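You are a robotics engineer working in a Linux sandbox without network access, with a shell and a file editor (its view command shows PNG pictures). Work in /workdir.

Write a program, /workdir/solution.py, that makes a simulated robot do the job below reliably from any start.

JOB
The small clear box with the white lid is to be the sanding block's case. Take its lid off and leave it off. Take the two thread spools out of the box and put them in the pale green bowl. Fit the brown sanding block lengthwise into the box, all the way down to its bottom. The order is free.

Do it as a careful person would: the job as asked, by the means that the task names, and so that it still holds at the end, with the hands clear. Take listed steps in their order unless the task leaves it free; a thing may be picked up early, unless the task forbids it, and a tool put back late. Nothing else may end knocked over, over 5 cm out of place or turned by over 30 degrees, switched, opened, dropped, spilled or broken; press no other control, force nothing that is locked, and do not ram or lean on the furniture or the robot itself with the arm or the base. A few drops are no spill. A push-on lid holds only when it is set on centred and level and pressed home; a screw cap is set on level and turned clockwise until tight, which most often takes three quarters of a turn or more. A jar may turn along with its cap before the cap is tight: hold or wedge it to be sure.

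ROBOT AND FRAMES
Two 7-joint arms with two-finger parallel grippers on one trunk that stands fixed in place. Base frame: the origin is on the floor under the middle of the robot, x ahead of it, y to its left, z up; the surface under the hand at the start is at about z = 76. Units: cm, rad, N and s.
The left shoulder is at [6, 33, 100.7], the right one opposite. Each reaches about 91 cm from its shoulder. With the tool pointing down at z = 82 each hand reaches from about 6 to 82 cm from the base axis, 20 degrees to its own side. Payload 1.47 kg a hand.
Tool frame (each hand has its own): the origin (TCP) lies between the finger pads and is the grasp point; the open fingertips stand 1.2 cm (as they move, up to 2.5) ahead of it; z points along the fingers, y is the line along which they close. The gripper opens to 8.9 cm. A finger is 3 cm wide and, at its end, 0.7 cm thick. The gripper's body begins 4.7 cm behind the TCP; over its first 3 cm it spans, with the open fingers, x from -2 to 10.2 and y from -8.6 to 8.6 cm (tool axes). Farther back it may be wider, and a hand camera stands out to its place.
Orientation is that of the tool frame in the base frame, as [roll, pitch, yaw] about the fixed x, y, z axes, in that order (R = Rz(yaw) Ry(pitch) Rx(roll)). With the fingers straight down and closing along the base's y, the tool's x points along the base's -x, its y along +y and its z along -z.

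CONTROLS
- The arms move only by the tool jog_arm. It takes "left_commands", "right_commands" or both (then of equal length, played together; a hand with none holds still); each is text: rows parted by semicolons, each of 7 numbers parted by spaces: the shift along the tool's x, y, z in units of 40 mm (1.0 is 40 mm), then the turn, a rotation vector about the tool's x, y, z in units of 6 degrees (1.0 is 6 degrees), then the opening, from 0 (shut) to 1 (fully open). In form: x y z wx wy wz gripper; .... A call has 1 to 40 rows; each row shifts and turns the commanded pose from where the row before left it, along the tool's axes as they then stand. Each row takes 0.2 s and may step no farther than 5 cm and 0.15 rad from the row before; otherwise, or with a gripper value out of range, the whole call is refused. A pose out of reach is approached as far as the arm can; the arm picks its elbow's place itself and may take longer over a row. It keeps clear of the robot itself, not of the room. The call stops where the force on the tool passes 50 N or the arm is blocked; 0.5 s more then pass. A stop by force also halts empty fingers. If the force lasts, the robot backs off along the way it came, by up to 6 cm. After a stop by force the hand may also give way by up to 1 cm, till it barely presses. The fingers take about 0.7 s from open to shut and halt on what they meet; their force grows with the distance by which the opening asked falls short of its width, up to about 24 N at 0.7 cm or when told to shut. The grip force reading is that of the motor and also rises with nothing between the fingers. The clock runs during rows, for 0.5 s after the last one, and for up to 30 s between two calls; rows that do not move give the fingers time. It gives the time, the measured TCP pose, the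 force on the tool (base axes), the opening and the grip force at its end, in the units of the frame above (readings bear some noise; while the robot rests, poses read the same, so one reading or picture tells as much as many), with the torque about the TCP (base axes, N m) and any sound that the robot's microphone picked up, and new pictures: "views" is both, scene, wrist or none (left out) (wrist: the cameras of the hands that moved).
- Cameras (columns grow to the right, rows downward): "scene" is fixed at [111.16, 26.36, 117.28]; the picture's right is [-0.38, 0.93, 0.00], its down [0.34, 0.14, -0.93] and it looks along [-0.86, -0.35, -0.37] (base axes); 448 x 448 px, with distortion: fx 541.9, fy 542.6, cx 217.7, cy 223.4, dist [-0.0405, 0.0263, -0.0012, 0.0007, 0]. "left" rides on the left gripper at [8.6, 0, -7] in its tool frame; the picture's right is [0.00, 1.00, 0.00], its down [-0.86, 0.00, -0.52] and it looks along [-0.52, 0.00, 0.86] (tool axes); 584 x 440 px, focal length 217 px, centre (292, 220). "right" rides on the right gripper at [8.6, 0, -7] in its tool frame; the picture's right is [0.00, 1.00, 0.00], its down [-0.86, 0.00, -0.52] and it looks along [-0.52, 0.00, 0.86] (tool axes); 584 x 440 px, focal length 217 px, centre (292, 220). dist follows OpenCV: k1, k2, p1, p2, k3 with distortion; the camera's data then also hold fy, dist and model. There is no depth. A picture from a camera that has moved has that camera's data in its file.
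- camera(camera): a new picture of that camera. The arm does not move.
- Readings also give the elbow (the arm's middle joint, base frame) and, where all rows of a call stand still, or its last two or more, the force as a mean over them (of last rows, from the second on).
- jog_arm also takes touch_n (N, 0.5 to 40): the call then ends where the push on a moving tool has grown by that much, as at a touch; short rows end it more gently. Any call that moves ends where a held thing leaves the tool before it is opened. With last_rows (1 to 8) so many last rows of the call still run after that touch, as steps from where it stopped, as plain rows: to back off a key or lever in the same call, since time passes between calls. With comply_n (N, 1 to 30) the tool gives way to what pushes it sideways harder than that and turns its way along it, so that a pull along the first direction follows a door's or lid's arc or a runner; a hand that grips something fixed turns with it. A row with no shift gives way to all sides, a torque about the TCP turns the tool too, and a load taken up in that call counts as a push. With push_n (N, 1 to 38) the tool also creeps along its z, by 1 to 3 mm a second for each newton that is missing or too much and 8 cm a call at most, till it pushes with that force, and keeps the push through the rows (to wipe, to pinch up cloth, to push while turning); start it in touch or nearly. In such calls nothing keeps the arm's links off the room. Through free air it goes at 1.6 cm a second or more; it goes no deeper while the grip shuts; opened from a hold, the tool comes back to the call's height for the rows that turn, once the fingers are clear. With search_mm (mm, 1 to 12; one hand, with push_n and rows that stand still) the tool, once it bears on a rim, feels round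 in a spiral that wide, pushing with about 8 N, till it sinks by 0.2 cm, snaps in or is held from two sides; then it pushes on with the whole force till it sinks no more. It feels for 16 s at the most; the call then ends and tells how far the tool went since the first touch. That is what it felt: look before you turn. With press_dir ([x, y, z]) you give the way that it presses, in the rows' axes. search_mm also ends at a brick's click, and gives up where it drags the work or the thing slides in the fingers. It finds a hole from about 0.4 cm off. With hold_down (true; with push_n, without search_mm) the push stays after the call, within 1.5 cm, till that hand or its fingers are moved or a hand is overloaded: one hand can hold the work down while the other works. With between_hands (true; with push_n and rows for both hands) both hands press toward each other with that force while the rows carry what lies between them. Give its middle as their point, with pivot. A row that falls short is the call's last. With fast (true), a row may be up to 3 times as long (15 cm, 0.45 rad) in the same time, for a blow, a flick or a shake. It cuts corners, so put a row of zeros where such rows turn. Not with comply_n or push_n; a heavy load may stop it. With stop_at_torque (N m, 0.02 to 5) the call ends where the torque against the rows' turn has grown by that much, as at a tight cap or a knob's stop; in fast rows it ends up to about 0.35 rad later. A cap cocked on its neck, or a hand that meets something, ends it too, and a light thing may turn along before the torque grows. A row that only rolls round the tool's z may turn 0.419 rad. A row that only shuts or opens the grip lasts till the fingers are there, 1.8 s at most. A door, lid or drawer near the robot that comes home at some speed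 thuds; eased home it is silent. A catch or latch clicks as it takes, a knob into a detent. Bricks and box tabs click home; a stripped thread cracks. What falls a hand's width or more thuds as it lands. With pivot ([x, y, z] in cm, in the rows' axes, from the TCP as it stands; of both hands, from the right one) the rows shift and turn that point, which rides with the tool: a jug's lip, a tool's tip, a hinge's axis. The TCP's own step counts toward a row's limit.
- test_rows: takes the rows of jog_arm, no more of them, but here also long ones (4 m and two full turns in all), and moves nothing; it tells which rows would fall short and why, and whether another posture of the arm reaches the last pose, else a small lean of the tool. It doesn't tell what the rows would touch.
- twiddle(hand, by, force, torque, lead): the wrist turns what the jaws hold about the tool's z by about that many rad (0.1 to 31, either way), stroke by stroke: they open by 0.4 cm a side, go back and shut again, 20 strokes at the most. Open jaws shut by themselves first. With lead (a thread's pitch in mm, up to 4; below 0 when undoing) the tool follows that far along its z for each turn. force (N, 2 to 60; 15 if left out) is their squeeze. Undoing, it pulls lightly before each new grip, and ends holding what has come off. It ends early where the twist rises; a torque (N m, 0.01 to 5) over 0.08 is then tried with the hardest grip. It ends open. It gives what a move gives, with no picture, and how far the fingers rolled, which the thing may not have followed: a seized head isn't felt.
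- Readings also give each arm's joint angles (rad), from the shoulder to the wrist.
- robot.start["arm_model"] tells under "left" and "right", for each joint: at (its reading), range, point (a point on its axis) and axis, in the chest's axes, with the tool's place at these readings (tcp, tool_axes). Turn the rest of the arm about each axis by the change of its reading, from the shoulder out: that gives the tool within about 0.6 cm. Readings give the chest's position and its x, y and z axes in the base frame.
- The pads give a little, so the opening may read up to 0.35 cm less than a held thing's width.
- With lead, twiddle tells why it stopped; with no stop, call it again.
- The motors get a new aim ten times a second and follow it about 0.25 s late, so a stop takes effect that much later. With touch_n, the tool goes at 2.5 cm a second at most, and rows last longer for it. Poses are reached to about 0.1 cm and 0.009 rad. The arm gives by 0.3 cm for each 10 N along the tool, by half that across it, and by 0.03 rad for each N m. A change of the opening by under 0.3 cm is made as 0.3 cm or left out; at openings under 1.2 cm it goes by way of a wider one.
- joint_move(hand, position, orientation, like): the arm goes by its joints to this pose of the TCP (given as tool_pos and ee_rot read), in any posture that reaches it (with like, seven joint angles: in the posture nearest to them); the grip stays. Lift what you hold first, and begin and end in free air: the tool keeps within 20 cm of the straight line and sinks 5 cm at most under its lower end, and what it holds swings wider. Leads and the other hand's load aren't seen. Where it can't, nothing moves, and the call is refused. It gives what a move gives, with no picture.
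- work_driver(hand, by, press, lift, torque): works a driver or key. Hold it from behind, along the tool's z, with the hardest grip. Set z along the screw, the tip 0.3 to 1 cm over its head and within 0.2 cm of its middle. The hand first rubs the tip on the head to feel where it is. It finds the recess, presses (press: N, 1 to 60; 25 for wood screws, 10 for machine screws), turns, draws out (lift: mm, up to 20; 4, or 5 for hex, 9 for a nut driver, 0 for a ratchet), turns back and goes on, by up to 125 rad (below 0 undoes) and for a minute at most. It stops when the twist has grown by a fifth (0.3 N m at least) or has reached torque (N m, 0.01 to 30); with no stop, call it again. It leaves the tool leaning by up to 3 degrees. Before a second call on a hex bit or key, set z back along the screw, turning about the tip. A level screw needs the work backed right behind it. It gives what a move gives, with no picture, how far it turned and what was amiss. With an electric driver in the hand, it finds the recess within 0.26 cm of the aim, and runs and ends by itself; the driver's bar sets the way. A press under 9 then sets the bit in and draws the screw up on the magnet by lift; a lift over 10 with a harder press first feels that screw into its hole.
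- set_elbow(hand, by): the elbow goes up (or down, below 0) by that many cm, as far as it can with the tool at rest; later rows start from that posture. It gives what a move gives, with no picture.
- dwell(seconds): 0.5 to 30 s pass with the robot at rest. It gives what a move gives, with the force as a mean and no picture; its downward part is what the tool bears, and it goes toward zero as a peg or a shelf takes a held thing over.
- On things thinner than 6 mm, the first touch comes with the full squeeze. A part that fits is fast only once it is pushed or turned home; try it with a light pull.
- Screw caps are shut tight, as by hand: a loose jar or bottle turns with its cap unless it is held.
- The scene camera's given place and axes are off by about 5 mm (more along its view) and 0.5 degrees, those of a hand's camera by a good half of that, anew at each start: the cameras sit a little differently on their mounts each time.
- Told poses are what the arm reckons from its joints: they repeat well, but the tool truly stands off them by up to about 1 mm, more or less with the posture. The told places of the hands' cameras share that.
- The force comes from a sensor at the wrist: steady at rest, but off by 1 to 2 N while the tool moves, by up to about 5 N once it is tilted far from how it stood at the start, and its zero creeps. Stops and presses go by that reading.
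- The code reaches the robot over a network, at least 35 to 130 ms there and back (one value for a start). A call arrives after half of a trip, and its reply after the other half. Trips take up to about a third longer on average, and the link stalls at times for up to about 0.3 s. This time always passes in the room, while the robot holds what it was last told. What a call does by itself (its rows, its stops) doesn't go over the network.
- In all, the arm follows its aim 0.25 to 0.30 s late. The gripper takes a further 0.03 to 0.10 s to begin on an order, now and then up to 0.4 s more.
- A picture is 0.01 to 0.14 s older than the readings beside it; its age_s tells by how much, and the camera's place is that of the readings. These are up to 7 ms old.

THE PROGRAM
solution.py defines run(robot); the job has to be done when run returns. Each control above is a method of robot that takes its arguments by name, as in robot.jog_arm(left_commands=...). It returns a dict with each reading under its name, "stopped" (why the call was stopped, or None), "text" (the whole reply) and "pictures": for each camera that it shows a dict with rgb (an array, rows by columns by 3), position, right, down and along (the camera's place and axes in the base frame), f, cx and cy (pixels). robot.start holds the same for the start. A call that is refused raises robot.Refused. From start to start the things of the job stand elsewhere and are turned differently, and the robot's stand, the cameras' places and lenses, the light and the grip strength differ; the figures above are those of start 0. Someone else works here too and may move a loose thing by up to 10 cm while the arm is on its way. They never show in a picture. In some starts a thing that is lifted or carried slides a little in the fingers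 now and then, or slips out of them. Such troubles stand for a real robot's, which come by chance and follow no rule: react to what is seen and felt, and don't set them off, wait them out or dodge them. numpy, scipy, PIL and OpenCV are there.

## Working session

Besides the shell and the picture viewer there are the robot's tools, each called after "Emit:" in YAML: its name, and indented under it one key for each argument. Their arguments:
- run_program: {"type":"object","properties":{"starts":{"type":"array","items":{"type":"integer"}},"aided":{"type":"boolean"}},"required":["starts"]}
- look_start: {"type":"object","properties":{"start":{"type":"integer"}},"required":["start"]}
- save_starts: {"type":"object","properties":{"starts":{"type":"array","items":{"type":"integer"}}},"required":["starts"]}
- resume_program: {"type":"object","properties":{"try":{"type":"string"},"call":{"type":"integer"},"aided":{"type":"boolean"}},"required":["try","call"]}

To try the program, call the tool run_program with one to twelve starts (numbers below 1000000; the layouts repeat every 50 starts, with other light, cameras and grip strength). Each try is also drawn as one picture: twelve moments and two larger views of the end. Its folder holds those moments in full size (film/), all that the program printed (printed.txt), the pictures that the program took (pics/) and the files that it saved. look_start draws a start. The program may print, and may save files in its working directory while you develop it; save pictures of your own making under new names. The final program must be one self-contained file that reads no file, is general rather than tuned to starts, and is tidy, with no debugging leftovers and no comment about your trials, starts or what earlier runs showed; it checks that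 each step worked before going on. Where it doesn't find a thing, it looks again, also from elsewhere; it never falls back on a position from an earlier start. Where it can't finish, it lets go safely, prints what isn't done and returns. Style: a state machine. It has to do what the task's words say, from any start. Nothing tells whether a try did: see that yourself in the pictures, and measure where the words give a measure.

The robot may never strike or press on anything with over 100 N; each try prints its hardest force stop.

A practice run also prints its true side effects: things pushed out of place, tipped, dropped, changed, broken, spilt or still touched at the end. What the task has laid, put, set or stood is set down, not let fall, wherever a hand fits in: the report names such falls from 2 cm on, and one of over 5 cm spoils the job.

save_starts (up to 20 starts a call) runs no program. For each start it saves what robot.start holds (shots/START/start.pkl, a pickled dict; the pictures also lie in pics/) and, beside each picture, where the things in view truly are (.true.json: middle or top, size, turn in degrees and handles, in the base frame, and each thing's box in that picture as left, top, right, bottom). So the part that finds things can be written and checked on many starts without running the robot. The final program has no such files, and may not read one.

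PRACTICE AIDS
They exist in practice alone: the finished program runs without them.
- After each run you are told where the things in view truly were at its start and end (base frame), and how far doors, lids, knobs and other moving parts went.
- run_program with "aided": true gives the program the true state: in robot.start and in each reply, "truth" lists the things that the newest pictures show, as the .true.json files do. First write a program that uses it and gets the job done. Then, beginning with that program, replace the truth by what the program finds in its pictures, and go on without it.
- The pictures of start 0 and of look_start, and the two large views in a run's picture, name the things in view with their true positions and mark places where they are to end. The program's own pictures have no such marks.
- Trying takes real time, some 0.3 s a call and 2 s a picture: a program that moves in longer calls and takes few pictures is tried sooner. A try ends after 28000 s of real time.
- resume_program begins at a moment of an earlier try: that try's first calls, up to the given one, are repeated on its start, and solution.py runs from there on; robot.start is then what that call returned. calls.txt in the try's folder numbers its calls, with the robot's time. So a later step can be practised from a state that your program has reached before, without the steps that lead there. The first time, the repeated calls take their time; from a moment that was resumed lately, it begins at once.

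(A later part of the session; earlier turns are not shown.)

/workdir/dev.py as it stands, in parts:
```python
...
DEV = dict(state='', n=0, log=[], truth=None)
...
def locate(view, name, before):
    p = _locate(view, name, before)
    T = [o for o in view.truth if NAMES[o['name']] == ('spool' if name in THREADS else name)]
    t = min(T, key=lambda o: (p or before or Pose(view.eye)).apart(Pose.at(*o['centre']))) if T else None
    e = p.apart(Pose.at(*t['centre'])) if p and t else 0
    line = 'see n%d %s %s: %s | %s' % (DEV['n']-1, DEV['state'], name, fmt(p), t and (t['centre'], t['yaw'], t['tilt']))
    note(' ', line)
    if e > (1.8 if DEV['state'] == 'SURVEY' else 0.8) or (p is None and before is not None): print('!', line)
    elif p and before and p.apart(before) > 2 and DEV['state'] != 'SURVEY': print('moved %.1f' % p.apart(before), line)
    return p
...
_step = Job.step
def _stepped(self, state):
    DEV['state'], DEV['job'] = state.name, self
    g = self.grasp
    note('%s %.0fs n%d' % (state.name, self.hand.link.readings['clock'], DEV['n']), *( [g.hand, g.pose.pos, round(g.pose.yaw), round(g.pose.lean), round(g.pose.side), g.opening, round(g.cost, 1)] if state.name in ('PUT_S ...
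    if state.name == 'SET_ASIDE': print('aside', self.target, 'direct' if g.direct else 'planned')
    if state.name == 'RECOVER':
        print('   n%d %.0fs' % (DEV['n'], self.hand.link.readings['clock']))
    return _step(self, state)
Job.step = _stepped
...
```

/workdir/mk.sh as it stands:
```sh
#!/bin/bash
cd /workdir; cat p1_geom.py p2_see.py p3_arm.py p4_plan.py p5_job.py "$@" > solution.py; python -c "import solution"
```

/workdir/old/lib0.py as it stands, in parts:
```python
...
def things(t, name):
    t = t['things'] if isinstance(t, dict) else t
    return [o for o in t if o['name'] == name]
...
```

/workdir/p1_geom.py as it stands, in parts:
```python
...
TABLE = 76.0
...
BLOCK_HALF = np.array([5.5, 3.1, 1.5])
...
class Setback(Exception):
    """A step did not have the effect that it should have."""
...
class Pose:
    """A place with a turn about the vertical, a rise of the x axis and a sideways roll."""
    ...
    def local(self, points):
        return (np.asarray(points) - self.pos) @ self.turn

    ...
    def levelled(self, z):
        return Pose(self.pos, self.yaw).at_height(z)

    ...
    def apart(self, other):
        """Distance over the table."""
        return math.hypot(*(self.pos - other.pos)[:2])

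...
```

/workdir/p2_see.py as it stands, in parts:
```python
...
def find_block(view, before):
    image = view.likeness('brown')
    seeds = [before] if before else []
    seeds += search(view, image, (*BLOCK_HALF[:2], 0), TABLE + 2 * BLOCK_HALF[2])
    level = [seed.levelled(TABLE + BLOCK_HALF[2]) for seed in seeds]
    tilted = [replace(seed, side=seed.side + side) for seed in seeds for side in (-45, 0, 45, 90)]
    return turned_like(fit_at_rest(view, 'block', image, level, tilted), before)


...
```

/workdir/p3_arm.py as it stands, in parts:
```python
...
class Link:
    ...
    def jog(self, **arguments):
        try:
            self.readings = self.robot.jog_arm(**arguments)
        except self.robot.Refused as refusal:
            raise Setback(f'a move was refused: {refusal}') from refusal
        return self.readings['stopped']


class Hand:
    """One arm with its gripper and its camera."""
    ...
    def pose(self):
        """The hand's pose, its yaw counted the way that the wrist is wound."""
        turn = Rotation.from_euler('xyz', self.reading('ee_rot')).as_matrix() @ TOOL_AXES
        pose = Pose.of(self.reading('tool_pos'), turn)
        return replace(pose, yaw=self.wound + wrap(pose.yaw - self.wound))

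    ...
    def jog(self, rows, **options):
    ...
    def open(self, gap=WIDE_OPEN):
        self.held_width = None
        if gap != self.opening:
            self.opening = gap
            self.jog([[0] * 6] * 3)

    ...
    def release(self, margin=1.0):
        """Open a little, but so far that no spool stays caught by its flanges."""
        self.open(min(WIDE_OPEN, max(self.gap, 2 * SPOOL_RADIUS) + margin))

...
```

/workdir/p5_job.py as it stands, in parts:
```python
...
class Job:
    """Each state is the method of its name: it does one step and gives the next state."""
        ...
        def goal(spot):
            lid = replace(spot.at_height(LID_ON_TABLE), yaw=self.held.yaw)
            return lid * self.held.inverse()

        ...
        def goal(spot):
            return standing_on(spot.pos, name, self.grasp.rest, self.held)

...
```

```bash
cd /workdir && python - <<'E'
s=open('p2_see.py').read()
s=s.replace('''    level = [seed.levelled(TABLE + BLOCK_HALF[2]) for seed in seeds]
''','''    level = [replace(seed.levelled(TABLE + half), side=side)
             for seed in seeds for half, side in ((BLOCK_HALF[2], 0), (BLOCK_HALF[1], 90))]
''')
open('p2_see.py','w').write(s)
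s=open('dev.py').read()
s=s.replace("    if state.name == 'RECOVER':\n        print('   n%d %.0fs' % (DEV['n'], self.hand.link.readings['clock']))\n    return _step(self, state)","    try: return _step(self, state)\n    except Setback: print('n%d ' % DEV['n'], end=''); raise")
s=s.replace("or (p is None and before is not None)","or (p is None and before is not None and view.hand.pos[2] > 84 and DEV['state'] != 'SURVEY')").replace("elif p and before and p.apart(before) > 2 and DEV['state'] != 'SURVEY'","elif p and before and p.apart(before) > 2 and DEV['state'][:4] in ('PICK', 'PUT_', 'FIT_', 'HOLD')")
open('dev.py','w').write(s)
E
cat > dev_drop.py <<'E'

# forced drops, to practise the recoveries
import random, zlib
_go = Hand.go
_run2 = run
def run(robot):
    DEV['rng'] = random.Random(zlib.crc32(robot.start['pictures']['scene']['rgb'].tobytes()))
    DEV['drops'] = dict(DROPS)
    _run2(robot)
def _dropping(self, goal, step=3.5, touch=None):
    st, job, rng = DEV['state'], DEV['job'], DEV['rng']
    if DEV['drops'].get(st) and self.held_width is not None and self.pose.apart(goal) > 4:
        if st == 'FIT_BLOCK' and abs(job.things['box'].local(goal.pos)[1]) > 3 and rng.random() < .7: return _go(self, goal, step, touch)
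        DEV['drops'][st] -= 1
        t = rng.uniform(0, 1) if st != 'PARK_LID' else rng.choice([0, rng.uniform(0, .12), rng.uniform(0, .4)])
        if st == 'PUT_SPOOL' and rng.random() < .4: t = 0
        p = self.pose
        _go(self, Pose(p.pos + t*(goal.pos-p.pos), p.yaw + t*(goal.yaw-p.yaw), p.lean + t*(goal.lean-p.lean), p.side + t*(goal.side-p.side)), step)
        self.release(1.2); self.jog([[0]*6]*6); self.open(0.0)
        raise Setback('forced drop %.2f' % t)
    return _go(self, goal, step, touch)
Hand.go = _dropping
Job.MOST_SETBACKS = 11
DROPS = dict(PARK_LID=1, FIT_BLOCK=3)
E
./mk.sh dev.py dev_drop.py
```

```text
(no output)
```

Emit:
run_program:
  starts: [50,51,52,53,54,55,56,57]
  aided: true

```text
start 50: the program ran to its end; ended at 610 s after 346 calls; force stops 0; side effects: none; picture: runs/025_start50/film.png
truly, at the start (base frame, cm): notions box middle [58.0, -10.0, 79.0], turned 0.0 degrees; thread spool middle [55.0, -10.0, 78.5], turned -90.0 degrees; bead bowl middle [50.2, 15.9, 78.6], turned 18.0 degrees; thread spool middle [61.0, -10.0, 78.5], turned -90.0 degrees; sanding block middle [63.9, 9.4, 77.5], turned 77.0 degrees; lid middle [58.0, -10.0, 81.9], turned 0.0 degrees; spring clamp middle [69.3, 25.5, 76.5], turned -75.0 degrees; fifth clamp jaw middle [70.5, 26.1, 76.5], turned to -0.0 degrees (shut 0.0, open 34.0); spring clamp middle [71.3, 32.0, 76.5], turned -24.0 degrees; fourth clamp jaw middle [71.5, 33.3, 76.5], turned to -0.0 degrees (shut 0.0, open 34.0); spring clamp middle [70.6, 37.3, 76.5], turned 22.0 degrees; third clamp jaw middle [69.8, 38.4, 76.5], turned to -0.0 degrees (shut 0.0, open 34.0); glue stick middle [77.3, -29.9, 77.4], slid to 0.0 (shut 0.0, open 6.0)
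truly, at the end (base frame, cm): notions box middle [58.7, -6.6, 79.0], turned -7.0 degrees; thread spool middle [48.9, 16.4, 78.5], turned 158.0 degrees; bead bowl middle [50.3, 15.9, 78.6], turned 18.0 degrees; thread spool middle [52.2, 15.5, 78.5], turned -103.0 degrees; sanding block middle [58.6, -6.6, 78.6], turned -7.0 degrees; lid middle [57.8, -26.6, 77.8], turned 2.0 degrees; first clamp jaw middle [70.4, 49.1, 76.5], turned to -0.0 degrees (shut 0.0, open 34.0); spring clamp middle [71.0, 47.8, 76.5], turned 10.0 degrees; spring clamp middle [71.2, 42.9, 76.5], turned -12.0 degrees; second clamp jaw middle [71.2, 44.3, 76.5], turned to -0.0 degrees (shut 0.0, open 34.0); third clamp jaw middle [69.8, 38.4, 76.5], turned to -0.0 degrees (shut 0.0, open 34.0); spring clamp middle [70.6, 37.3, 76.5], turned 22.0 degrees
truly, parts that move: fifth clamp jaw turns from 0 (shut) to 34 (open) degrees: -0 at the start, -0 to -0 on the way, -0 at the end; fourth clamp jaw turns from 0 (shut) to 34 (open) degrees: -0 at the start, -0 to -0 on the way, -0 at the end; third clamp jaw turns from 0 (shut) to 34 (open) degrees: -0 at the start, -0 to -0 on the way, -0 at the end; glue stick slides from 0 (shut) to 60 (open) mm: 0 at the start, 0 to 0 on the way, 0 at the end; first clamp jaw turns from 0 (shut) to 34 (open) degrees: -0 at the start, -0 to -0 on the way, -0 at the end; second clamp jaw turns from 0 (shut) to 34 (open) degrees: -0 at the start, -0 to -0 on the way, -0 at the end; glue gun switch slides from 0 (shut) to 6 (open) mm: -0 at the start, -0 to -0 on the way, -0 at the end
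n8 PARK_LID: forced drop 0.00
n13 PICK_LID: the right fingers stopped at 0.0 cm
n18 PICK_LID: the right fingers stopped at 0.0 cm
! see n20 PICK_LID lid: 57.7 -13.4 80.7 y-8 l1 s49 | ([57.6, -12.5, 80.2], -8.0, 48)
n22 PICK_LID: the right fingers stopped at 0.0 cm
! see n25 PICK_LID lid: 57.8 -13.3 80.7 y-9 l-0 s48 | ([57.6, -12.5, 80.2], -8.0, 48)
n26 PICK_LID: the right fingers stopped at 0.0 cm
! see n28 PICK_LID lid: 57.7 -13.3 80.7 y-8 l2 s45 | ([57.6, -12.5, 80.2], -8.0, 48)
n30 PICK_LID: the right fingers stopped at 0.0 cm
! see n32 PICK_LID lid: 57.8 -13.1 80.8 y-8 l1 s48 | ([57.7, -12.3, 80.2], -8.0, 48)
n34 PICK_LID: the right fingers stopped at 0.0 cm
! see n36 PICK_LID lid: 57.9 -13.1 80.6 y-7 l-0 s53 | ([57.7, -12.3, 80.2], -8.0, 48)
! see n37 PICK_LID lid: 57.9 -13.1 80.8 y-8 l1 s49 | ([57.7, -12.3, 80.2], -8.0, 48)
! see n38 PICK_LID lid: 57.8 -12.8 80.8 y-8 l1 s49 | ([57.7, -11.9, 80.2], -9.0, 48)
n52 FIT_BLOCK: forced drop 0.99
aside block planned
n62 FIT_BLOCK: forced drop 0.72
n68 FIT_BLOCK: forced drop 0.07
Done: the lid off the box; both spools in the bowl; the block down in the box
looks 80 cpu 26 press [0.37, 1.01, 0.26]

start 51: the program ran to its end; ended at 378 s after 220 calls; force stops 0; side effects: none; picture: runs/025_start51/film.png
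truly, at the start (base frame, cm): notions box middle [53.0, -10.0, 79.0], turned 0.0 degrees; bead bowl middle [47.3, 28.4, 78.6], turned 44.0 degrees; sanding block middle [54.2, 6.2, 77.5], turned 23.0 degrees; lid middle [53.0, -10.0, 81.9], turned 0.0 degrees; glue stick middle [72.3, -29.9, 77.4], slid to 0.0 (shut 0.0, open 6.0); glue gun middle [83.6, -33.2, 77.4], turned 6.0 degrees; glue gun trigger middle [81.6, -32.7, 77.4], turned to -0.0 degrees (shut 0.0, open 17.0); spring clamp middle [64.3, 25.5, 76.5], turned -75.0 degrees; fifth clamp jaw middle [65.5, 26.2, 76.5], turned to -0.0 degrees (shut 0.0, open 34.0); spring clamp middle [66.3, 32.0, 76.5], turned -24.0 degrees; fourth clamp jaw middle [66.5, 33.3, 76.5], turned to -0.0 degrees (shut 0.0, open 34.0); clear ruler middle [87.3, -19.7, 76.3], turned -85.0 degrees; spring clamp middle [65.6, 37.3, 76.5], turned 22.0 degrees; third clamp jaw middle [64.8, 38.4, 76.5], turned to -0.0 degrees (shut 0.0, open 34.0); second clamp jaw middle [66.2, 44.3, 76.5], turned to -0.0 degrees (shut 0.0, open 34.0)
truly, at the end (base frame, cm): notions box middle [53.6, -10.5, 79.0], turned 0.0 degrees; thread spool middle [45.9, 28.6, 78.5], turned -7.0 degrees; bead bowl middle [47.3, 28.4, 78.6], turned 44.0 degrees; thread spool middle [49.2, 28.2, 78.5], turned -97.0 degrees; sanding block middle [53.6, -10.5, 78.6], turned 0.0 degrees; lid middle [54.1, -29.9, 77.8], turned 0.0 degrees; third clamp jaw middle [64.8, 38.4, 76.5], turned to -0.0 degrees (shut 0.0, open 34.0); spring clamp middle [65.6, 37.3, 76.5], turned 22.0 degrees; fourth clamp jaw middle [66.5, 33.3, 76.5], turned to -0.0 degrees (shut 0.0, open 34.0); spring clamp middle [66.3, 32.0, 76.5], turned -24.0 degrees; spring clamp middle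 [64.3, 25.5, 76.5], turned -75.0 degrees; fifth clamp jaw middle [65.5, 26.2, 76.5], turned to -0.0 degrees (shut 0.0, open 34.0)
truly, parts that move: glue stick slides from 0 (shut) to 60 (open) mm: 0 at the start, 0 to 0 on the way, 0 at the end; glue gun trigger turns from 0 (shut) to 17 (open) degrees: -0 at the start, -0 to -0 on the way, -0 at the end; fifth clamp jaw turns from 0 (shut) to 34 (open) degrees: -0 at the start, -0 to -0 on the way, -0 at the end; fourth clamp jaw turns from 0 (shut) to 34 (open) degrees: -0 at the start, -0 to -0 on the way, -0 at the end; third clamp jaw turns from 0 (shut) to 34 (open) degrees: -0 at the start, -0 to -0 on the way, -0 at the end; second clamp jaw turns from 0 (shut) to 34 (open) degrees: -0 at the start, -0 to -0 on the way, -0 at the end; first clamp jaw turns from 0 (shut) to 34 (open) degrees: -0 at the start, -0 to -0 on the way, -0 at the end
n8 PARK_LID: forced drop 0.01
! see n12 PICK_LID lid: None | ([53.1, -10.6, 82.6], 1.0, 10)
n26 FIT_BLOCK: forced drop 0.85
n33 FIT_BLOCK: forced drop 0.13
n39 FIT_BLOCK: forced drop 0.43
Done: the lid off the box; both spools in the bowl; the block down in the box
looks 51 cpu 16 press [0.57, 1.27, 0.54]

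start 52: the program ran to its end; ended at 419 s after 248 calls; force stops 0; side effects: none; picture: runs/025_start52/film.png
truly, at the start (base frame, cm): notions box middle [63.0, -10.0, 79.0], turned 0.0 degrees; thread spool middle [60.0, -10.0, 78.5], turned -90.0 degrees; bead bowl middle [53.9, 5.8, 78.6], turned 153.0 degrees; thread spool middle [66.0, -10.0, 78.5], turned -90.0 degrees; sanding block middle [61.3, 27.4, 77.5], turned -22.0 degrees; lid middle [63.0, -10.0, 81.9], turned 0.0 degrees; spring clamp middle [74.3, 25.5, 76.5], turned -75.0 degrees; fifth clamp jaw middle [75.5, 26.1, 76.5], turned to -0.0 degrees (shut 0.0, open 34.0); spring clamp middle [76.3, 32.0, 76.5], turned -24.0 degrees; fourth clamp jaw middle [76.5, 33.3, 76.5], turned to -0.0 degrees (shut 0.0, open 34.0)
truly, at the end (base frame, cm): notions box middle [63.5, -10.3, 79.0], turned 0.0 degrees; thread spool middle [53.0, 4.9, 78.5], turned -51.0 degrees; bead bowl middle [54.0, 5.8, 78.6], turned 153.0 degrees; thread spool middle [55.5, 7.1, 78.5], turned -51.0 degrees; sanding block middle [63.4, -10.3, 78.6], turned 0.0 degrees; lid middle [63.9, -29.9, 77.8], turned 0.0 degrees
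truly, parts that move: fifth clamp jaw turns from 0 (shut) to 34 (open) degrees: -0 at the start, -0 to -0 on the way, -0 at the end; fourth clamp jaw turns from 0 (shut) to 34 (open) degrees: -0 at the start, -0 to -0 on the way, -0 at the end; first clamp jaw turns from 0 (shut) to 34 (open) degrees: -0 at the start, -0 to -0 on the way, -0 at the end; third clamp jaw turns from 0 (shut) to 34 (open) degrees: -0 at the start, -0 to -0 on the way, -0 at the end; second clamp jaw turns from 0 (shut) to 34 (open) degrees: -0 at the start, -0 to -0 on the way, -0 at the end; glue stick slides from 0 (shut) to 60 (open) mm: 0 at the start, 0 to 0 on the way, 0 at the end; glue gun trigger turns from 0 (shut) to 17 (open) degrees: -0 at the start, -0 to -0 on the way, -0 at the end; glue gun switch slides from 0 (shut) to 6 (open) mm: -0 at the start, -0 to -0 on the way, -0 at the end
n8 PARK_LID: forced drop 0.00
n27 FIT_BLOCK: forced drop 0.59
aside block planned
n37 FIT_BLOCK: forced drop 0.33
held n43 -3.4 -0.1 -0.7 y-0 l-15 s-0 -> None
n44 FIT_BLOCK: forced drop 0.01
! see n51 FIT_BLOCK box: None | ([63.1, -10.1, 79.0], 0.0, 0)
Done: the lid off the box; both spools in the bowl; the block down in the box
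looks 58 cpu 19 press [0.13, 0.93, 0.07]

start 53: the program ran to its end; ended at 472 s after 275 calls; force stops 0; side effects: none; picture: runs/025_start53/film.png
truly, at the start (base frame, cm): notions box middle [53.0, -10.0, 79.0], turned 0.0 degrees; thread spool middle [50.0, -10.0, 78.5], turned -90.0 degrees; bead bowl middle [48.9, 34.8, 78.6], turned -20.0 degrees; thread spool middle [56.0, -10.0, 78.5], turned -90.0 degrees; sanding block middle [63.7, 2.2, 77.5], turned -50.0 degrees; lid middle [53.0, -10.0, 81.9], turned 0.0 degrees; spring clamp middle [64.3, 25.5, 76.5], turned -75.0 degrees; fifth clamp jaw middle [65.5, 26.2, 76.5], turned to -0.0 degrees (shut 0.0, open 34.0); spring clamp middle [66.3, 32.0, 76.5], turned -24.0 degrees; glue stick middle [72.3, -29.9, 77.4], slid to 0.0 (shut 0.0, open 6.0); fourth clamp jaw middle [66.5, 33.3, 76.5], turned to -0.0 degrees (shut 0.0, open 34.0); spring clamp middle [65.6, 37.3, 76.5], turned 22.0 degrees; third clamp jaw middle [64.8, 38.4, 76.5], turned to -0.0 degrees (shut 0.0, open 34.0)
truly, at the end (base frame, cm): notions box middle [53.3, -9.7, 79.0], turned 1.0 degrees; thread spool middle [47.4, 34.8, 78.5], turned -88.0 degrees; bead bowl middle [48.9, 34.8, 78.6], turned -20.0 degrees; thread spool middle [50.9, 35.0, 78.5], turned -88.0 degrees; sanding block middle [53.3, -9.7, 78.6], turned -179.0 degrees; lid middle [54.0, -29.8, 77.8], turned 0.0 degrees; third clamp jaw middle [64.8, 38.4, 76.5], turned to -0.0 degrees (shut 0.0, open 34.0); spring clamp middle [65.6, 37.3, 76.5], turned 22.0 degrees; fourth clamp jaw middle [66.5, 33.3, 76.5], turned to -0.0 degrees (shut 0.0, open 34.0); spring clamp middle [66.3, 32.0, 76.5], turned -24.0 degrees; spring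 clamp middle [64.3, 25.5, 76.5], turned -75.0 degrees; fifth clamp jaw middle [65.5, 26.2, 76.5], turned to -0.0 degrees (shut 0.0, open 34.0)
truly, parts that move: fifth clamp jaw turns from 0 (shut) to 34 (open) degrees: -0 at the start, -0 to -0 on the way, -0 at the end; glue stick slides from 0 (shut) to 60 (open) mm: 0 at the start, 0 to 0 on the way, 0 at the end; fourth clamp jaw turns from 0 (shut) to 34 (open) degrees: -0 at the start, -0 to -0 on the way, -0 at the end; third clamp jaw turns from 0 (shut) to 34 (open) degrees: -0 at the start, -0 to -0 on the way, -0 at the end; first clamp jaw turns from 0 (shut) to 34 (open) degrees: -0 at the start, -0 to -0 on the way, -0 at the end; second clamp jaw turns from 0 (shut) to 34 (open) degrees: -0 at the start, -0 to -0 on the way, -0 at the end; glue gun trigger turns from 0 (shut) to 17 (open) degrees: -0 at the start, -0 to -0 on the way, -0 at the end; glue gun switch slides from 0 (shut) to 6 (open) mm: -0 at the start, -0 to -0 on the way, -0 at the end
n8 PARK_LID: forced drop 0.02
! see n12 PICK_LID lid: None | ([53.1, -10.9, 82.5], 0.0, 10)
n27 FIT_BLOCK: forced drop 0.17
moved 6.1 see n32 PICK_BLOCK block: 52.8 0.9 77.5 y-39 l-0 s0 | None
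moved 6.0 see n33 PICK_BLOCK block: 52.7 0.9 77.5 y-39 l-0 s0 | None
n37 FIT_BLOCK: forced drop 0.92
aside block planned
aside block planned
n52 FIT_BLOCK: forced drop 0.90
! see n57 PICK_BLOCK block: None | ([52.2, -8.5, 82.0], -27.0, 49)
Done: the lid off the box; both spools in the bowl; the block down in the box
looks 64 cpu 20 press [0.45, 1.16, 0.35]

start 54: the program ran to its end; ended at 517 s after 279 calls; force stops 0; side effects: none; picture: runs/025_start54/film.png
truly, at the start (base frame, cm): notions box middle [63.0, -10.0, 79.0], turned 0.0 degrees; thread spool middle [60.0, -10.0, 78.5], turned -90.0 degrees; bead bowl middle [57.5, 23.5, 78.6], turned 18.0 degrees; thread spool middle [66.0, -10.0, 78.5], turned -90.0 degrees; sanding block middle [71.1, 14.9, 77.5], turned 75.0 degrees; lid middle [63.0, -10.0, 81.9], turned 0.0 degrees; glue stick middle [82.3, -29.9, 77.4], slid to 0.0 (shut 0.0, open 6.0)
truly, at the end (base frame, cm): notions box middle [64.0, -11.0, 79.0], turned 2.0 degrees; thread spool middle [55.6, 23.7, 78.5], turned -100.0 degrees; bead bowl middle [57.6, 23.4, 78.6], turned 18.0 degrees; thread spool middle [58.9, 22.6, 78.2], turned -103.0 degrees; sanding block middle [63.9, -11.0, 78.6], turned 2.0 degrees; lid middle [64.1, -24.9, 77.8], turned 5.0 degrees
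truly, parts that move: glue stick slides from 0 (shut) to 60 (open) mm: 0 at the start, 0 to 0 on the way, 0 at the end; first clamp jaw turns from 0 (shut) to 34 (open) degrees: -0 at the start, -0 to -0 on the way, -0 at the end; third clamp jaw turns from 0 (shut) to 34 (open) degrees: -0 at the start, -0 to -0 on the way, -0 at the end; fourth clamp jaw turns from 0 (shut) to 34 (open) degrees: -0 at the start, -0 to -0 on the way, -0 at the end; second clamp jaw turns from 0 (shut) to 34 (open) degrees: -0 at the start, -0 to -0 on the way, -0 at the end; fifth clamp jaw turns from 0 (shut) to 34 (open) degrees: -0 at the start, -0 to -0 on the way, -0 at the end; glue gun trigger turns from 0 (shut) to 17 (open) degrees: -0 at the start, -0 to -0 on the way, -0 at the end; glue gun switch slides from 0 (shut) to 6 (open) mm: -0 at the start, -0 to -0 on the way, -0 at the end
n8 PARK_LID: forced drop 0.00
n14 PULL_LID: the right fingers stopped at 0.0 cm
n20 PARK_LID: the right hand lost what it held
n29 PUT_SPOOL: the right hand lost what it held
n39 FIT_BLOCK: forced drop 0.23
n46 FIT_BLOCK: forced drop 0.04
n53 FIT_BLOCK: forced drop 0.52
Done: the lid off the box; both spools in the bowl; the block down in the box
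looks 65 cpu 22 press [0.13, 0.95, 0.08]

start 55: the program ran to its end; ended at 553 s after 290 calls; force stops 0; side effects: none; picture: runs/025_start55/film.png
truly, at the start (base frame, cm): notions box middle [58.0, -5.0, 79.0], turned 0.0 degrees; thread spool middle [55.0, -5.0, 78.5], turned -90.0 degrees; bead bowl middle [58.7, 32.6, 78.6], turned -4.0 degrees; thread spool middle [61.0, -5.0, 78.5], turned -90.0 degrees; sanding block middle [55.3, 13.8, 77.5], turned 75.0 degrees; lid middle [58.0, -5.0, 81.9], turned 0.0 degrees; glue stick middle [77.3, -24.9, 77.4], slid to 0.0 (shut 0.0, open 6.0)
truly, at the end (base frame, cm): notions box middle [58.2, -3.6, 79.0], turned -7.0 degrees; thread spool middle [57.2, 32.6, 78.5], turned 179.0 degrees; bead bowl middle [58.7, 32.6, 78.6], turned -4.0 degrees; thread spool middle [60.6, 32.7, 78.5], turned -96.0 degrees; sanding block middle [57.8, -4.0, 79.8], turned -4.0 degrees; lid middle [58.0, -23.8, 77.8], turned 0.0 degrees; sponge middle [71.0, -62.5, 77.6]; spring clamp middle [69.3, 30.5, 76.5], turned -75.0 degrees
truly, parts that move: glue stick slides from 0 (shut) to 60 (open) mm: 0 at the start, 0 to 0 on the way, 0 at the end; third clamp jaw turns from 0 (shut) to 34 (open) degrees: -0 at the start, -0 to -0 on the way, -0 at the end; first clamp jaw turns from 0 (shut) to 34 (open) degrees: -0 at the start, -0 to -0 on the way, -0 at the end; second clamp jaw turns from 0 (shut) to 34 (open) degrees: -0 at the start, -0 to -0 on the way, -0 at the end; fourth clamp jaw turns from 0 (shut) to 34 (open) degrees: -0 at the start, -0 to -0 on the way, -0 at the end; fifth clamp jaw turns from 0 (shut) to 34 (open) degrees: -0 at the start, -0 to -0 on the way, -0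 at the end; glue gun switch slides from 0 (shut) to 6 (open) mm: -0 at the start, -0 to -0 on the way, -0 at the end
n8 PARK_LID: forced drop 0.02
n13 PICK_LID: the right fingers stopped at 0.0 cm
n17 PICK_LID: the right fingers stopped at 0.0 cm
n25 PICK_LID: the fingers do not get round the lid
n29 PICK_LID: the right fingers stopped at 0.0 cm
! see n31 PICK_LID lid: 57.7 -10.2 80.7 y-5 l0 s50 | ([57.7, -9.4, 80.2], -6.0, 47)
n33 PICK_LID: the right fingers stopped at 0.0 cm
n37 PICK_LID: the right fingers stopped at 0.0 cm
! see n39 PICK_LID lid: 57.7 -10.2 80.7 y-6 l0 s48 | ([57.7, -9.4, 80.2], -6.0, 47)
n41 PICK_LID: the right fingers stopped at 0.0 cm
n45 PICK_LID: the right fingers stopped at 0.0 cm
n49 PICK_LID: the right fingers stopped at 0.0 cm
n67 FIT_BLOCK: forced drop 0.64
n71 PICK_BLOCK: the fingers do not get round the block
Not done: the block down in the box
looks 71 cpu 23 press []

start 56: the program ran to its end; ended at 505 s after 289 calls; force stops 0; side effects: none; picture: runs/025_start56/film.png
truly, at the start (base frame, cm): notions box middle [58.0, -10.0, 79.0], turned 0.0 degrees; thread spool middle [55.0, -10.0, 78.5], turned -90.0 degrees; bead bowl middle [46.7, 12.3, 78.6], turned 123.0 degrees; thread spool middle [61.0, -10.0, 78.5], turned -90.0 degrees; sanding block middle [65.9, 6.3, 77.5], turned 178.0 degrees; lid middle [58.0, -10.0, 81.9], turned 0.0 degrees; glue stick middle [77.3, -29.8, 77.4], slid to 0.0 (shut 0.0, open 6.0); glue gun middle [88.7, -33.2, 77.4], turned 6.0 degrees; glue gun trigger middle [86.6, -32.7, 77.4], turned to -0.0 degrees (shut 0.0, open 17.0); sponge middle [71.0, -67.5, 77.6]
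truly, at the end (base frame, cm): notions box middle [58.4, -9.8, 79.0], turned -1.0 degrees; thread spool middle [45.3, 13.0, 78.5], turned -117.0 degrees; bead bowl middle [46.7, 12.3, 78.6], turned 123.0 degrees; thread spool middle [48.6, 11.8, 78.5], turned -102.0 degrees; sanding block middle [58.5, -9.8, 78.6], turned 179.0 degrees; lid middle [58.1, -32.3, 77.8], turned 1.0 degrees; sponge middle [71.0, -67.5, 77.6]
truly, parts that move: glue stick slides from 0 (shut) to 60 (open) mm: 0 at the start, 0 to 0 on the way, 0 at the end; glue gun trigger turns from 0 (shut) to 17 (open) degrees: -0 at the start, -0 to -0 on the way, -0 at the end; first clamp jaw turns from 0 (shut) to 34 (open) degrees: -0 at the start, -0 to -0 on the way, -0 at the end; second clamp jaw turns from 0 (shut) to 34 (open) degrees: -0 at the start, -0 to -0 on the way, -0 at the end; third clamp jaw turns from 0 (shut) to 34 (open) degrees: -0 at the start, -0 to -0 on the way, -0 at the end; fourth clamp jaw turns from 0 (shut) to 34 (open) degrees: -0 at the start, -0 to -0 on the way, -0 at the end; fifth clamp jaw turns from 0 (shut) to 34 (open) degrees: -0 at the start, -0 to -0 on the way, -0 at the end
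n8 PARK_LID: forced drop 0.32
! see n10 PICK_LID lid: 58.8 -19.6 80.2 y5 l-0 s44 | ([58.8, -18.7, 79.8], 4.0, 40)
n12 PICK_LID: the right fingers stopped at 0.0 cm
! see n14 PICK_LID lid: 58.9 -19.4 80.2 y4 l-1 s44 | ([58.8, -18.5, 79.8], 3.0, 40)
! see n16 PICK_LID lid: None | ([58.8, -18.2, 79.8], 2.0, 40)
n31 FIT_BLOCK: forced drop 0.86
aside block planned
moved 7.8 see n44 PICK_BLOCK block: 52.4 -1.2 77.5 y-2 l-0 s0 | None
n47 FIT_BLOCK: forced drop 0.45
n54 FIT_BLOCK: forced drop 0.72
Done: the lid off the box; both spools in the bowl; the block down in the box
looks 66 cpu 21 press [0.56, 1.27, 0.52]

start 57: the program ran to its end; ended at 684 s after 427 calls; force stops 0; side effects: scrap tub was pushed out of place; sander is still touched; scrap tub is still touched; sander does not stay where it was left; scrap tub does not stay where it was left; picture: runs/025_start57/film.png
truly, at the start (base frame, cm): notions box middle [53.0, -15.0, 79.0], turned 0.0 degrees; thread spool middle [50.0, -15.0, 78.5], turned -90.0 degrees; bead bowl middle [43.2, 17.9, 78.6], turned 175.0 degrees; thread spool middle [56.0, -15.0, 78.5], turned -90.0 degrees; sanding block middle [68.2, 4.3, 77.5], turned -85.0 degrees; lid middle [53.0, -15.0, 81.9], turned 0.0 degrees; spring clamp middle [64.3, 20.5, 76.5], turned -75.0 degrees; fifth clamp jaw middle [65.5, 21.2, 76.5], turned to -0.0 degrees (shut 0.0, open 34.0)
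truly, at the end (base frame, cm): notions box middle [37.4, 51.1, 102.2], turned 2.0 degrees; thread spool middle [42.2, 16.7, 78.5], turned -38.0 degrees; bead bowl middle [43.2, 17.9, 78.6], turned 175.0 degrees; thread spool middle [44.5, 19.3, 78.5], turned 23.0 degrees; sanding block middle [37.4, 53.1, 102.6], turned -178.0 degrees; lid middle [58.0, -38.2, 77.8], turned -1.0 degrees; spring clamp middle [66.0, 42.8, 76.5], turned 10.0 degrees; second clamp jaw middle [66.2, 39.3, 76.5], turned to -0.0 degrees (shut 0.0, open 34.0); spring clamp middle [66.2, 37.9, 76.5], turned -12.0 degrees; third clamp jaw middle [64.8, 33.4, 76.5], turned to -0.0 degrees (shut 0.0, open 34.0); spring clamp middle [65.6, 32.3, 76.5], turned 22.0 degrees; sponge middle [66.0, -72.5, 77.6]; fourth clamp jaw middle [66.5, 28.3, 76.5], turned to -0.0 degrees (shut 0.0, open 34.0); spring clamp middle [66.3, 27.0, 76.5], turned -24.0 degrees; glue stick middle [72.3, -34.9, 77.4], slid to 0.0 (shut 0.0, open 6.0)
truly, parts that move: fifth clamp jaw turns from 0 (shut) to 34 (open) degrees: -0 at the start, -0 to -0 on the way, -0 at the end; first clamp jaw turns from 0 (shut) to 34 (open) degrees: -0 at the start, -0 to -0 on the way, -0 at the end; second clamp jaw turns from 0 (shut) to 34 (open) degrees: -0 at the start, -0 to -0 on the way, -0 at the end; third clamp jaw turns from 0 (shut) to 34 (open) degrees: -0 at the start, -0 to -0 on the way, -0 at the end; fourth clamp jaw turns from 0 (shut) to 34 (open) degrees: -0 at the start, -0 to -0 on the way, -0 at the end; glue stick slides from 0 (shut) to 60 (open) mm: 0 at the start, 0 to 0 on the way, 0 at the end; glue gun switch slides from 0 (shut) to 6 (open) mm: -0 at the start, -0 to -0 on the way, -0 at the end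; glue gun trigger turns from 0 (shut) to 17 (open) degrees: -0 at the start, -0 to -0 on the way, -0 at the end
n8 PARK_LID: forced drop 0.00
n13 PICK_LID: the right fingers stopped at 0.0 cm
n21 PICK_LID: the fingers do not get round the lid
n26 HOLD_BOX: the left fingers stopped at 0.0 cm
n34 PICK_LID: the fingers do not get round the lid
n39 HOLD_BOX: the left fingers stopped at 0.0 cm
n47 PICK_LID: the fingers do not get round the lid
n55 PICK_LID: the fingers do not get round the lid
! see n60 CHECK_LID box: None | ([61.8, -9.6, 79.0], 10.0, 0)
! see n61 CHECK_LID box: None | ([61.8, -9.6, 79.0], 10.0, 0)
n76 FIT_BLOCK: forced drop 0.43
! see n77 CHECK_LID box: None | ([61.9, -9.8, 79.0], 11.0, 0)
aside block planned
n88 FIT_BLOCK: forced drop 0.76
n98 PICK_BLOCK: the right fingers stopped at 0.0 cm
n102 SEAT_BLOCK: the fingers do not feel the block in the box
Not done: the block down in the box
looks 102 cpu 32 press []
```

```bash
cd /workdir && wc -l p*.py dev*.py && cat p1_geom.py
```

```text
  168 p1_geom.py
  439 p2_see.py
    5 p2_stub.py
  127 p3_arm.py
  270 p4_plan.py
  541 p5_job.py
    6 pics.py
    9 pm.py
   72 dev.py
   10 dev_cramp.py
   24 dev_drop.py
    7 dev_resume.py
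   44 dev_spools.py
   24 dev_truth.py
 1746 total
"""Make the clear box the sanding block's case.

A state machine pulls the lid off the box and lays it aside, puts the two thread spools
in the bowl and fits the block into the box. Things are found by fitting their outlines
to the pictures of the hand cameras. Lengths are in cm, angles in degrees, forces in N.
"""
import math
from dataclasses import dataclass, replace
from enum import Enum, auto
from functools import cached_property, lru_cache
from itertools import product

import cv2
import numpy as np
from scipy.spatial.transform import Rotation

# The things. An outline is a rounded rectangle: half length, half width, corner radius.
TABLE = 76.0
BOTTOM = TABLE + 0.4
BOX_RIM = (8.1, 4.5, 2.9)
BOX_MOUTH = (6.95, 3.75, 2.3)
BOX_FOOT = (6.2, 3.4, 2.2)
BOX_HEIGHT = 6.1
LID_RIM = (8.4, 4.9, 3.1)
LID_ON_BOX = TABLE + 6.8
LID_ON_TABLE = TABLE + 2.7
BOWL_RADIUS = 5.9
BOWL_FOOT = 3.3
BOWL_HEIGHT = 5.1
BLOCK_HALF = np.array([5.5, 3.1, 1.5])
SPOOL_RADIUS = 1.4
SPOOL_HALF = 2.15
SPOOL_WAIST = 1.6
THREAD_RADIUS = 1.25
THREADS = ('yellow', 'green')
FLANGES = {'yellow': 'brown', 'green': 'white'}

# The robot. A hand's frame has x toward its camera and z from the fingers to the wrist.
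SIDES = {'left': 1, 'right': -1}
TOOL_AXES = np.diag([1.0, -1.0, -1.0])
WIDE_OPEN = 8.88
FINGER_HALF = 1.5
TRAVEL_HEIGHT = TABLE + 13.0


class Setback(Exception):
    """A step did not have the effect that it should have."""


class Cramped(Setback):
    """The fingers have no room round a thing."""


# ---------------------------------------------------------------------------- geometry

def wrap(angle, period=360.0):
    return (angle + period / 2) % period - period / 2


@dataclass(frozen=True, eq=False)
class Pose:
    """A place with a turn about the vertical, a rise of the x axis and a sideways roll."""
    pos: np.ndarray
    yaw: float = 0.0
    lean: float = 0.0
    side: float = 0.0

    @staticmethod
    def at(x, y, z, yaw=0.0, lean=0.0, side=0.0):
        return Pose(np.array([x, y, z], float), yaw, lean, side)

    @staticmethod
    def of(pos, turn):
        yaw = math.degrees(math.atan2(-turn[0, 1], turn[1, 1]))
        tilt = Pose.at(0, 0, 0, -yaw).turn @ turn
        lean, side = np.degrees(np.arctan2([-tilt[0, 2], tilt[2, 1]], [tilt[0, 0], tilt[1, 1]]))
        return Pose(np.array(pos, float), yaw, lean, side)

    @cached_property
    def turn(self):
        (cy, sy), (cs, ss), (cl, sl) = [(math.cos(a), math.sin(a)) for a in
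                                        map(math.radians, (self.yaw, self.side, self.lean))]
        return (np.array([[cy, -sy, 0], [sy, cy, 0], [0, 0, 1]])
                @ np.array([[cl, 0, -sl], [-ss * sl, cs, -ss * cl], [cs * sl, ss, cs * cl]]))

    def world(self, points):
        return np.asarray(points) @ self.turn.T + self.pos

    def local(self, points):
        return (np.asarray(points) - self.pos) @ self.turn

    def __mul__(self, other):
        return Pose.of(self.world(other.pos), self.turn @ other.turn)

    def inverse(self):
        return Pose.of(self.local([0, 0, 0]), self.turn.T)

    def shifted(self, shift):
        return replace(self, pos=self.pos + shift)

    def raised(self, height):
        return self.shifted([0, 0, height])

    def backed(self, distance):
        """Moved along its own z, as a hand is that draws back."""
        return self.shifted(distance * self.turn[:, 2])

    def at_height(self, z):
        return self.raised(z - self.pos[2])

    def levelled(self, z):
        return Pose(self.pos, self.yaw).at_height(z)

    @property
    def tilt(self):
        return math.degrees(math.acos(np.clip(self.turn[2, 2], -1, 1)))

    def apart(self, other):
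        """Distance over the table."""
        return math.hypot(*(self.pos - other.pos)[:2])

    def is_near(self, other, distance=1.0, angle=9.0):
        between = Rotation.from_matrix(self.turn.T @ other.turn).magnitude()
        return np.linalg.norm(self.pos - other.pos) < distance and math.degrees(between) < angle


def outline_distance(xy, outline):
    """Distance of points from an outline, negative inside it."""
    length, width, radius = outline
    q = np.abs(xy) - [length - radius, width - radius]
    return np.linalg.norm(np.maximum(q, 0), axis=-1) + np.minimum(q.max(axis=-1), 0) - radius


def fingertip(gap):
    """How far the fingertips stand ahead of the grasp point."""
    return float(np.interp(gap, [0, 1.3, 2.7, 4.5, 6.2, 7.1, 8.0, WIDE_OPEN],
                           [2.45, 2.53, 2.51, 2.35, 2.06, 1.87, 1.58, 1.21]))


@lru_cache(maxsize=None)
def hand_points(gap):
    """Points on the fingers, the palm and the camera of a hand, in the hand's frame."""
    heights = np.arange(0, 8.1, 0.5)
    thickness = np.interp(heights, [0, 1.8, 3.8, 6, 8], [0.7, 1.3, 1.5, 3.3, 4.2])
    fingers = [(x, sign * (gap / 2 + part * t), h - fingertip(gap))
               for h, t in zip(heights, thickness)
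               for x, sign, part in product((-FINGER_HALF, 0, FINGER_HALF), (-1, 1), (0, 0.5, 1))]
    palm = [*product((-2, 2), range(-4, 5, 2), [4.7]),
            *product((-4, 4), range(-6, 7, 2), (8, 11)),
            *product([-6], (-2, 0, 2), (11, 14, 17))]
    camera = [*product((7, 10.2), (-1.5, 1.5), [5.5])]
    return np.array(fingers + palm + camera)


def spare_reach(name, pose):
    """How much farther the arm could stretch at this pose of its hand."""
    offset = pose.pos - [6.0, 33.0 * SIDES[name], 100.7]
    if abs(wrap(pose.yaw - math.degrees(math.atan2(offset[1], offset[0])))) > 135:
        return -math.inf
    wrist = offset @ pose.turn + [0, 0, 24.7]
    return 63.5 - math.hypot(math.hypot(wrist[0], wrist[1]) - 7.6, wrist[2])


def heading(name, pose):
    """Direction from an arm's shoulder to a pose."""
    return math.degrees(math.atan2(pose.pos[1] - 33.0 * SIDES[name], pose.pos[0] - 6.0))
```

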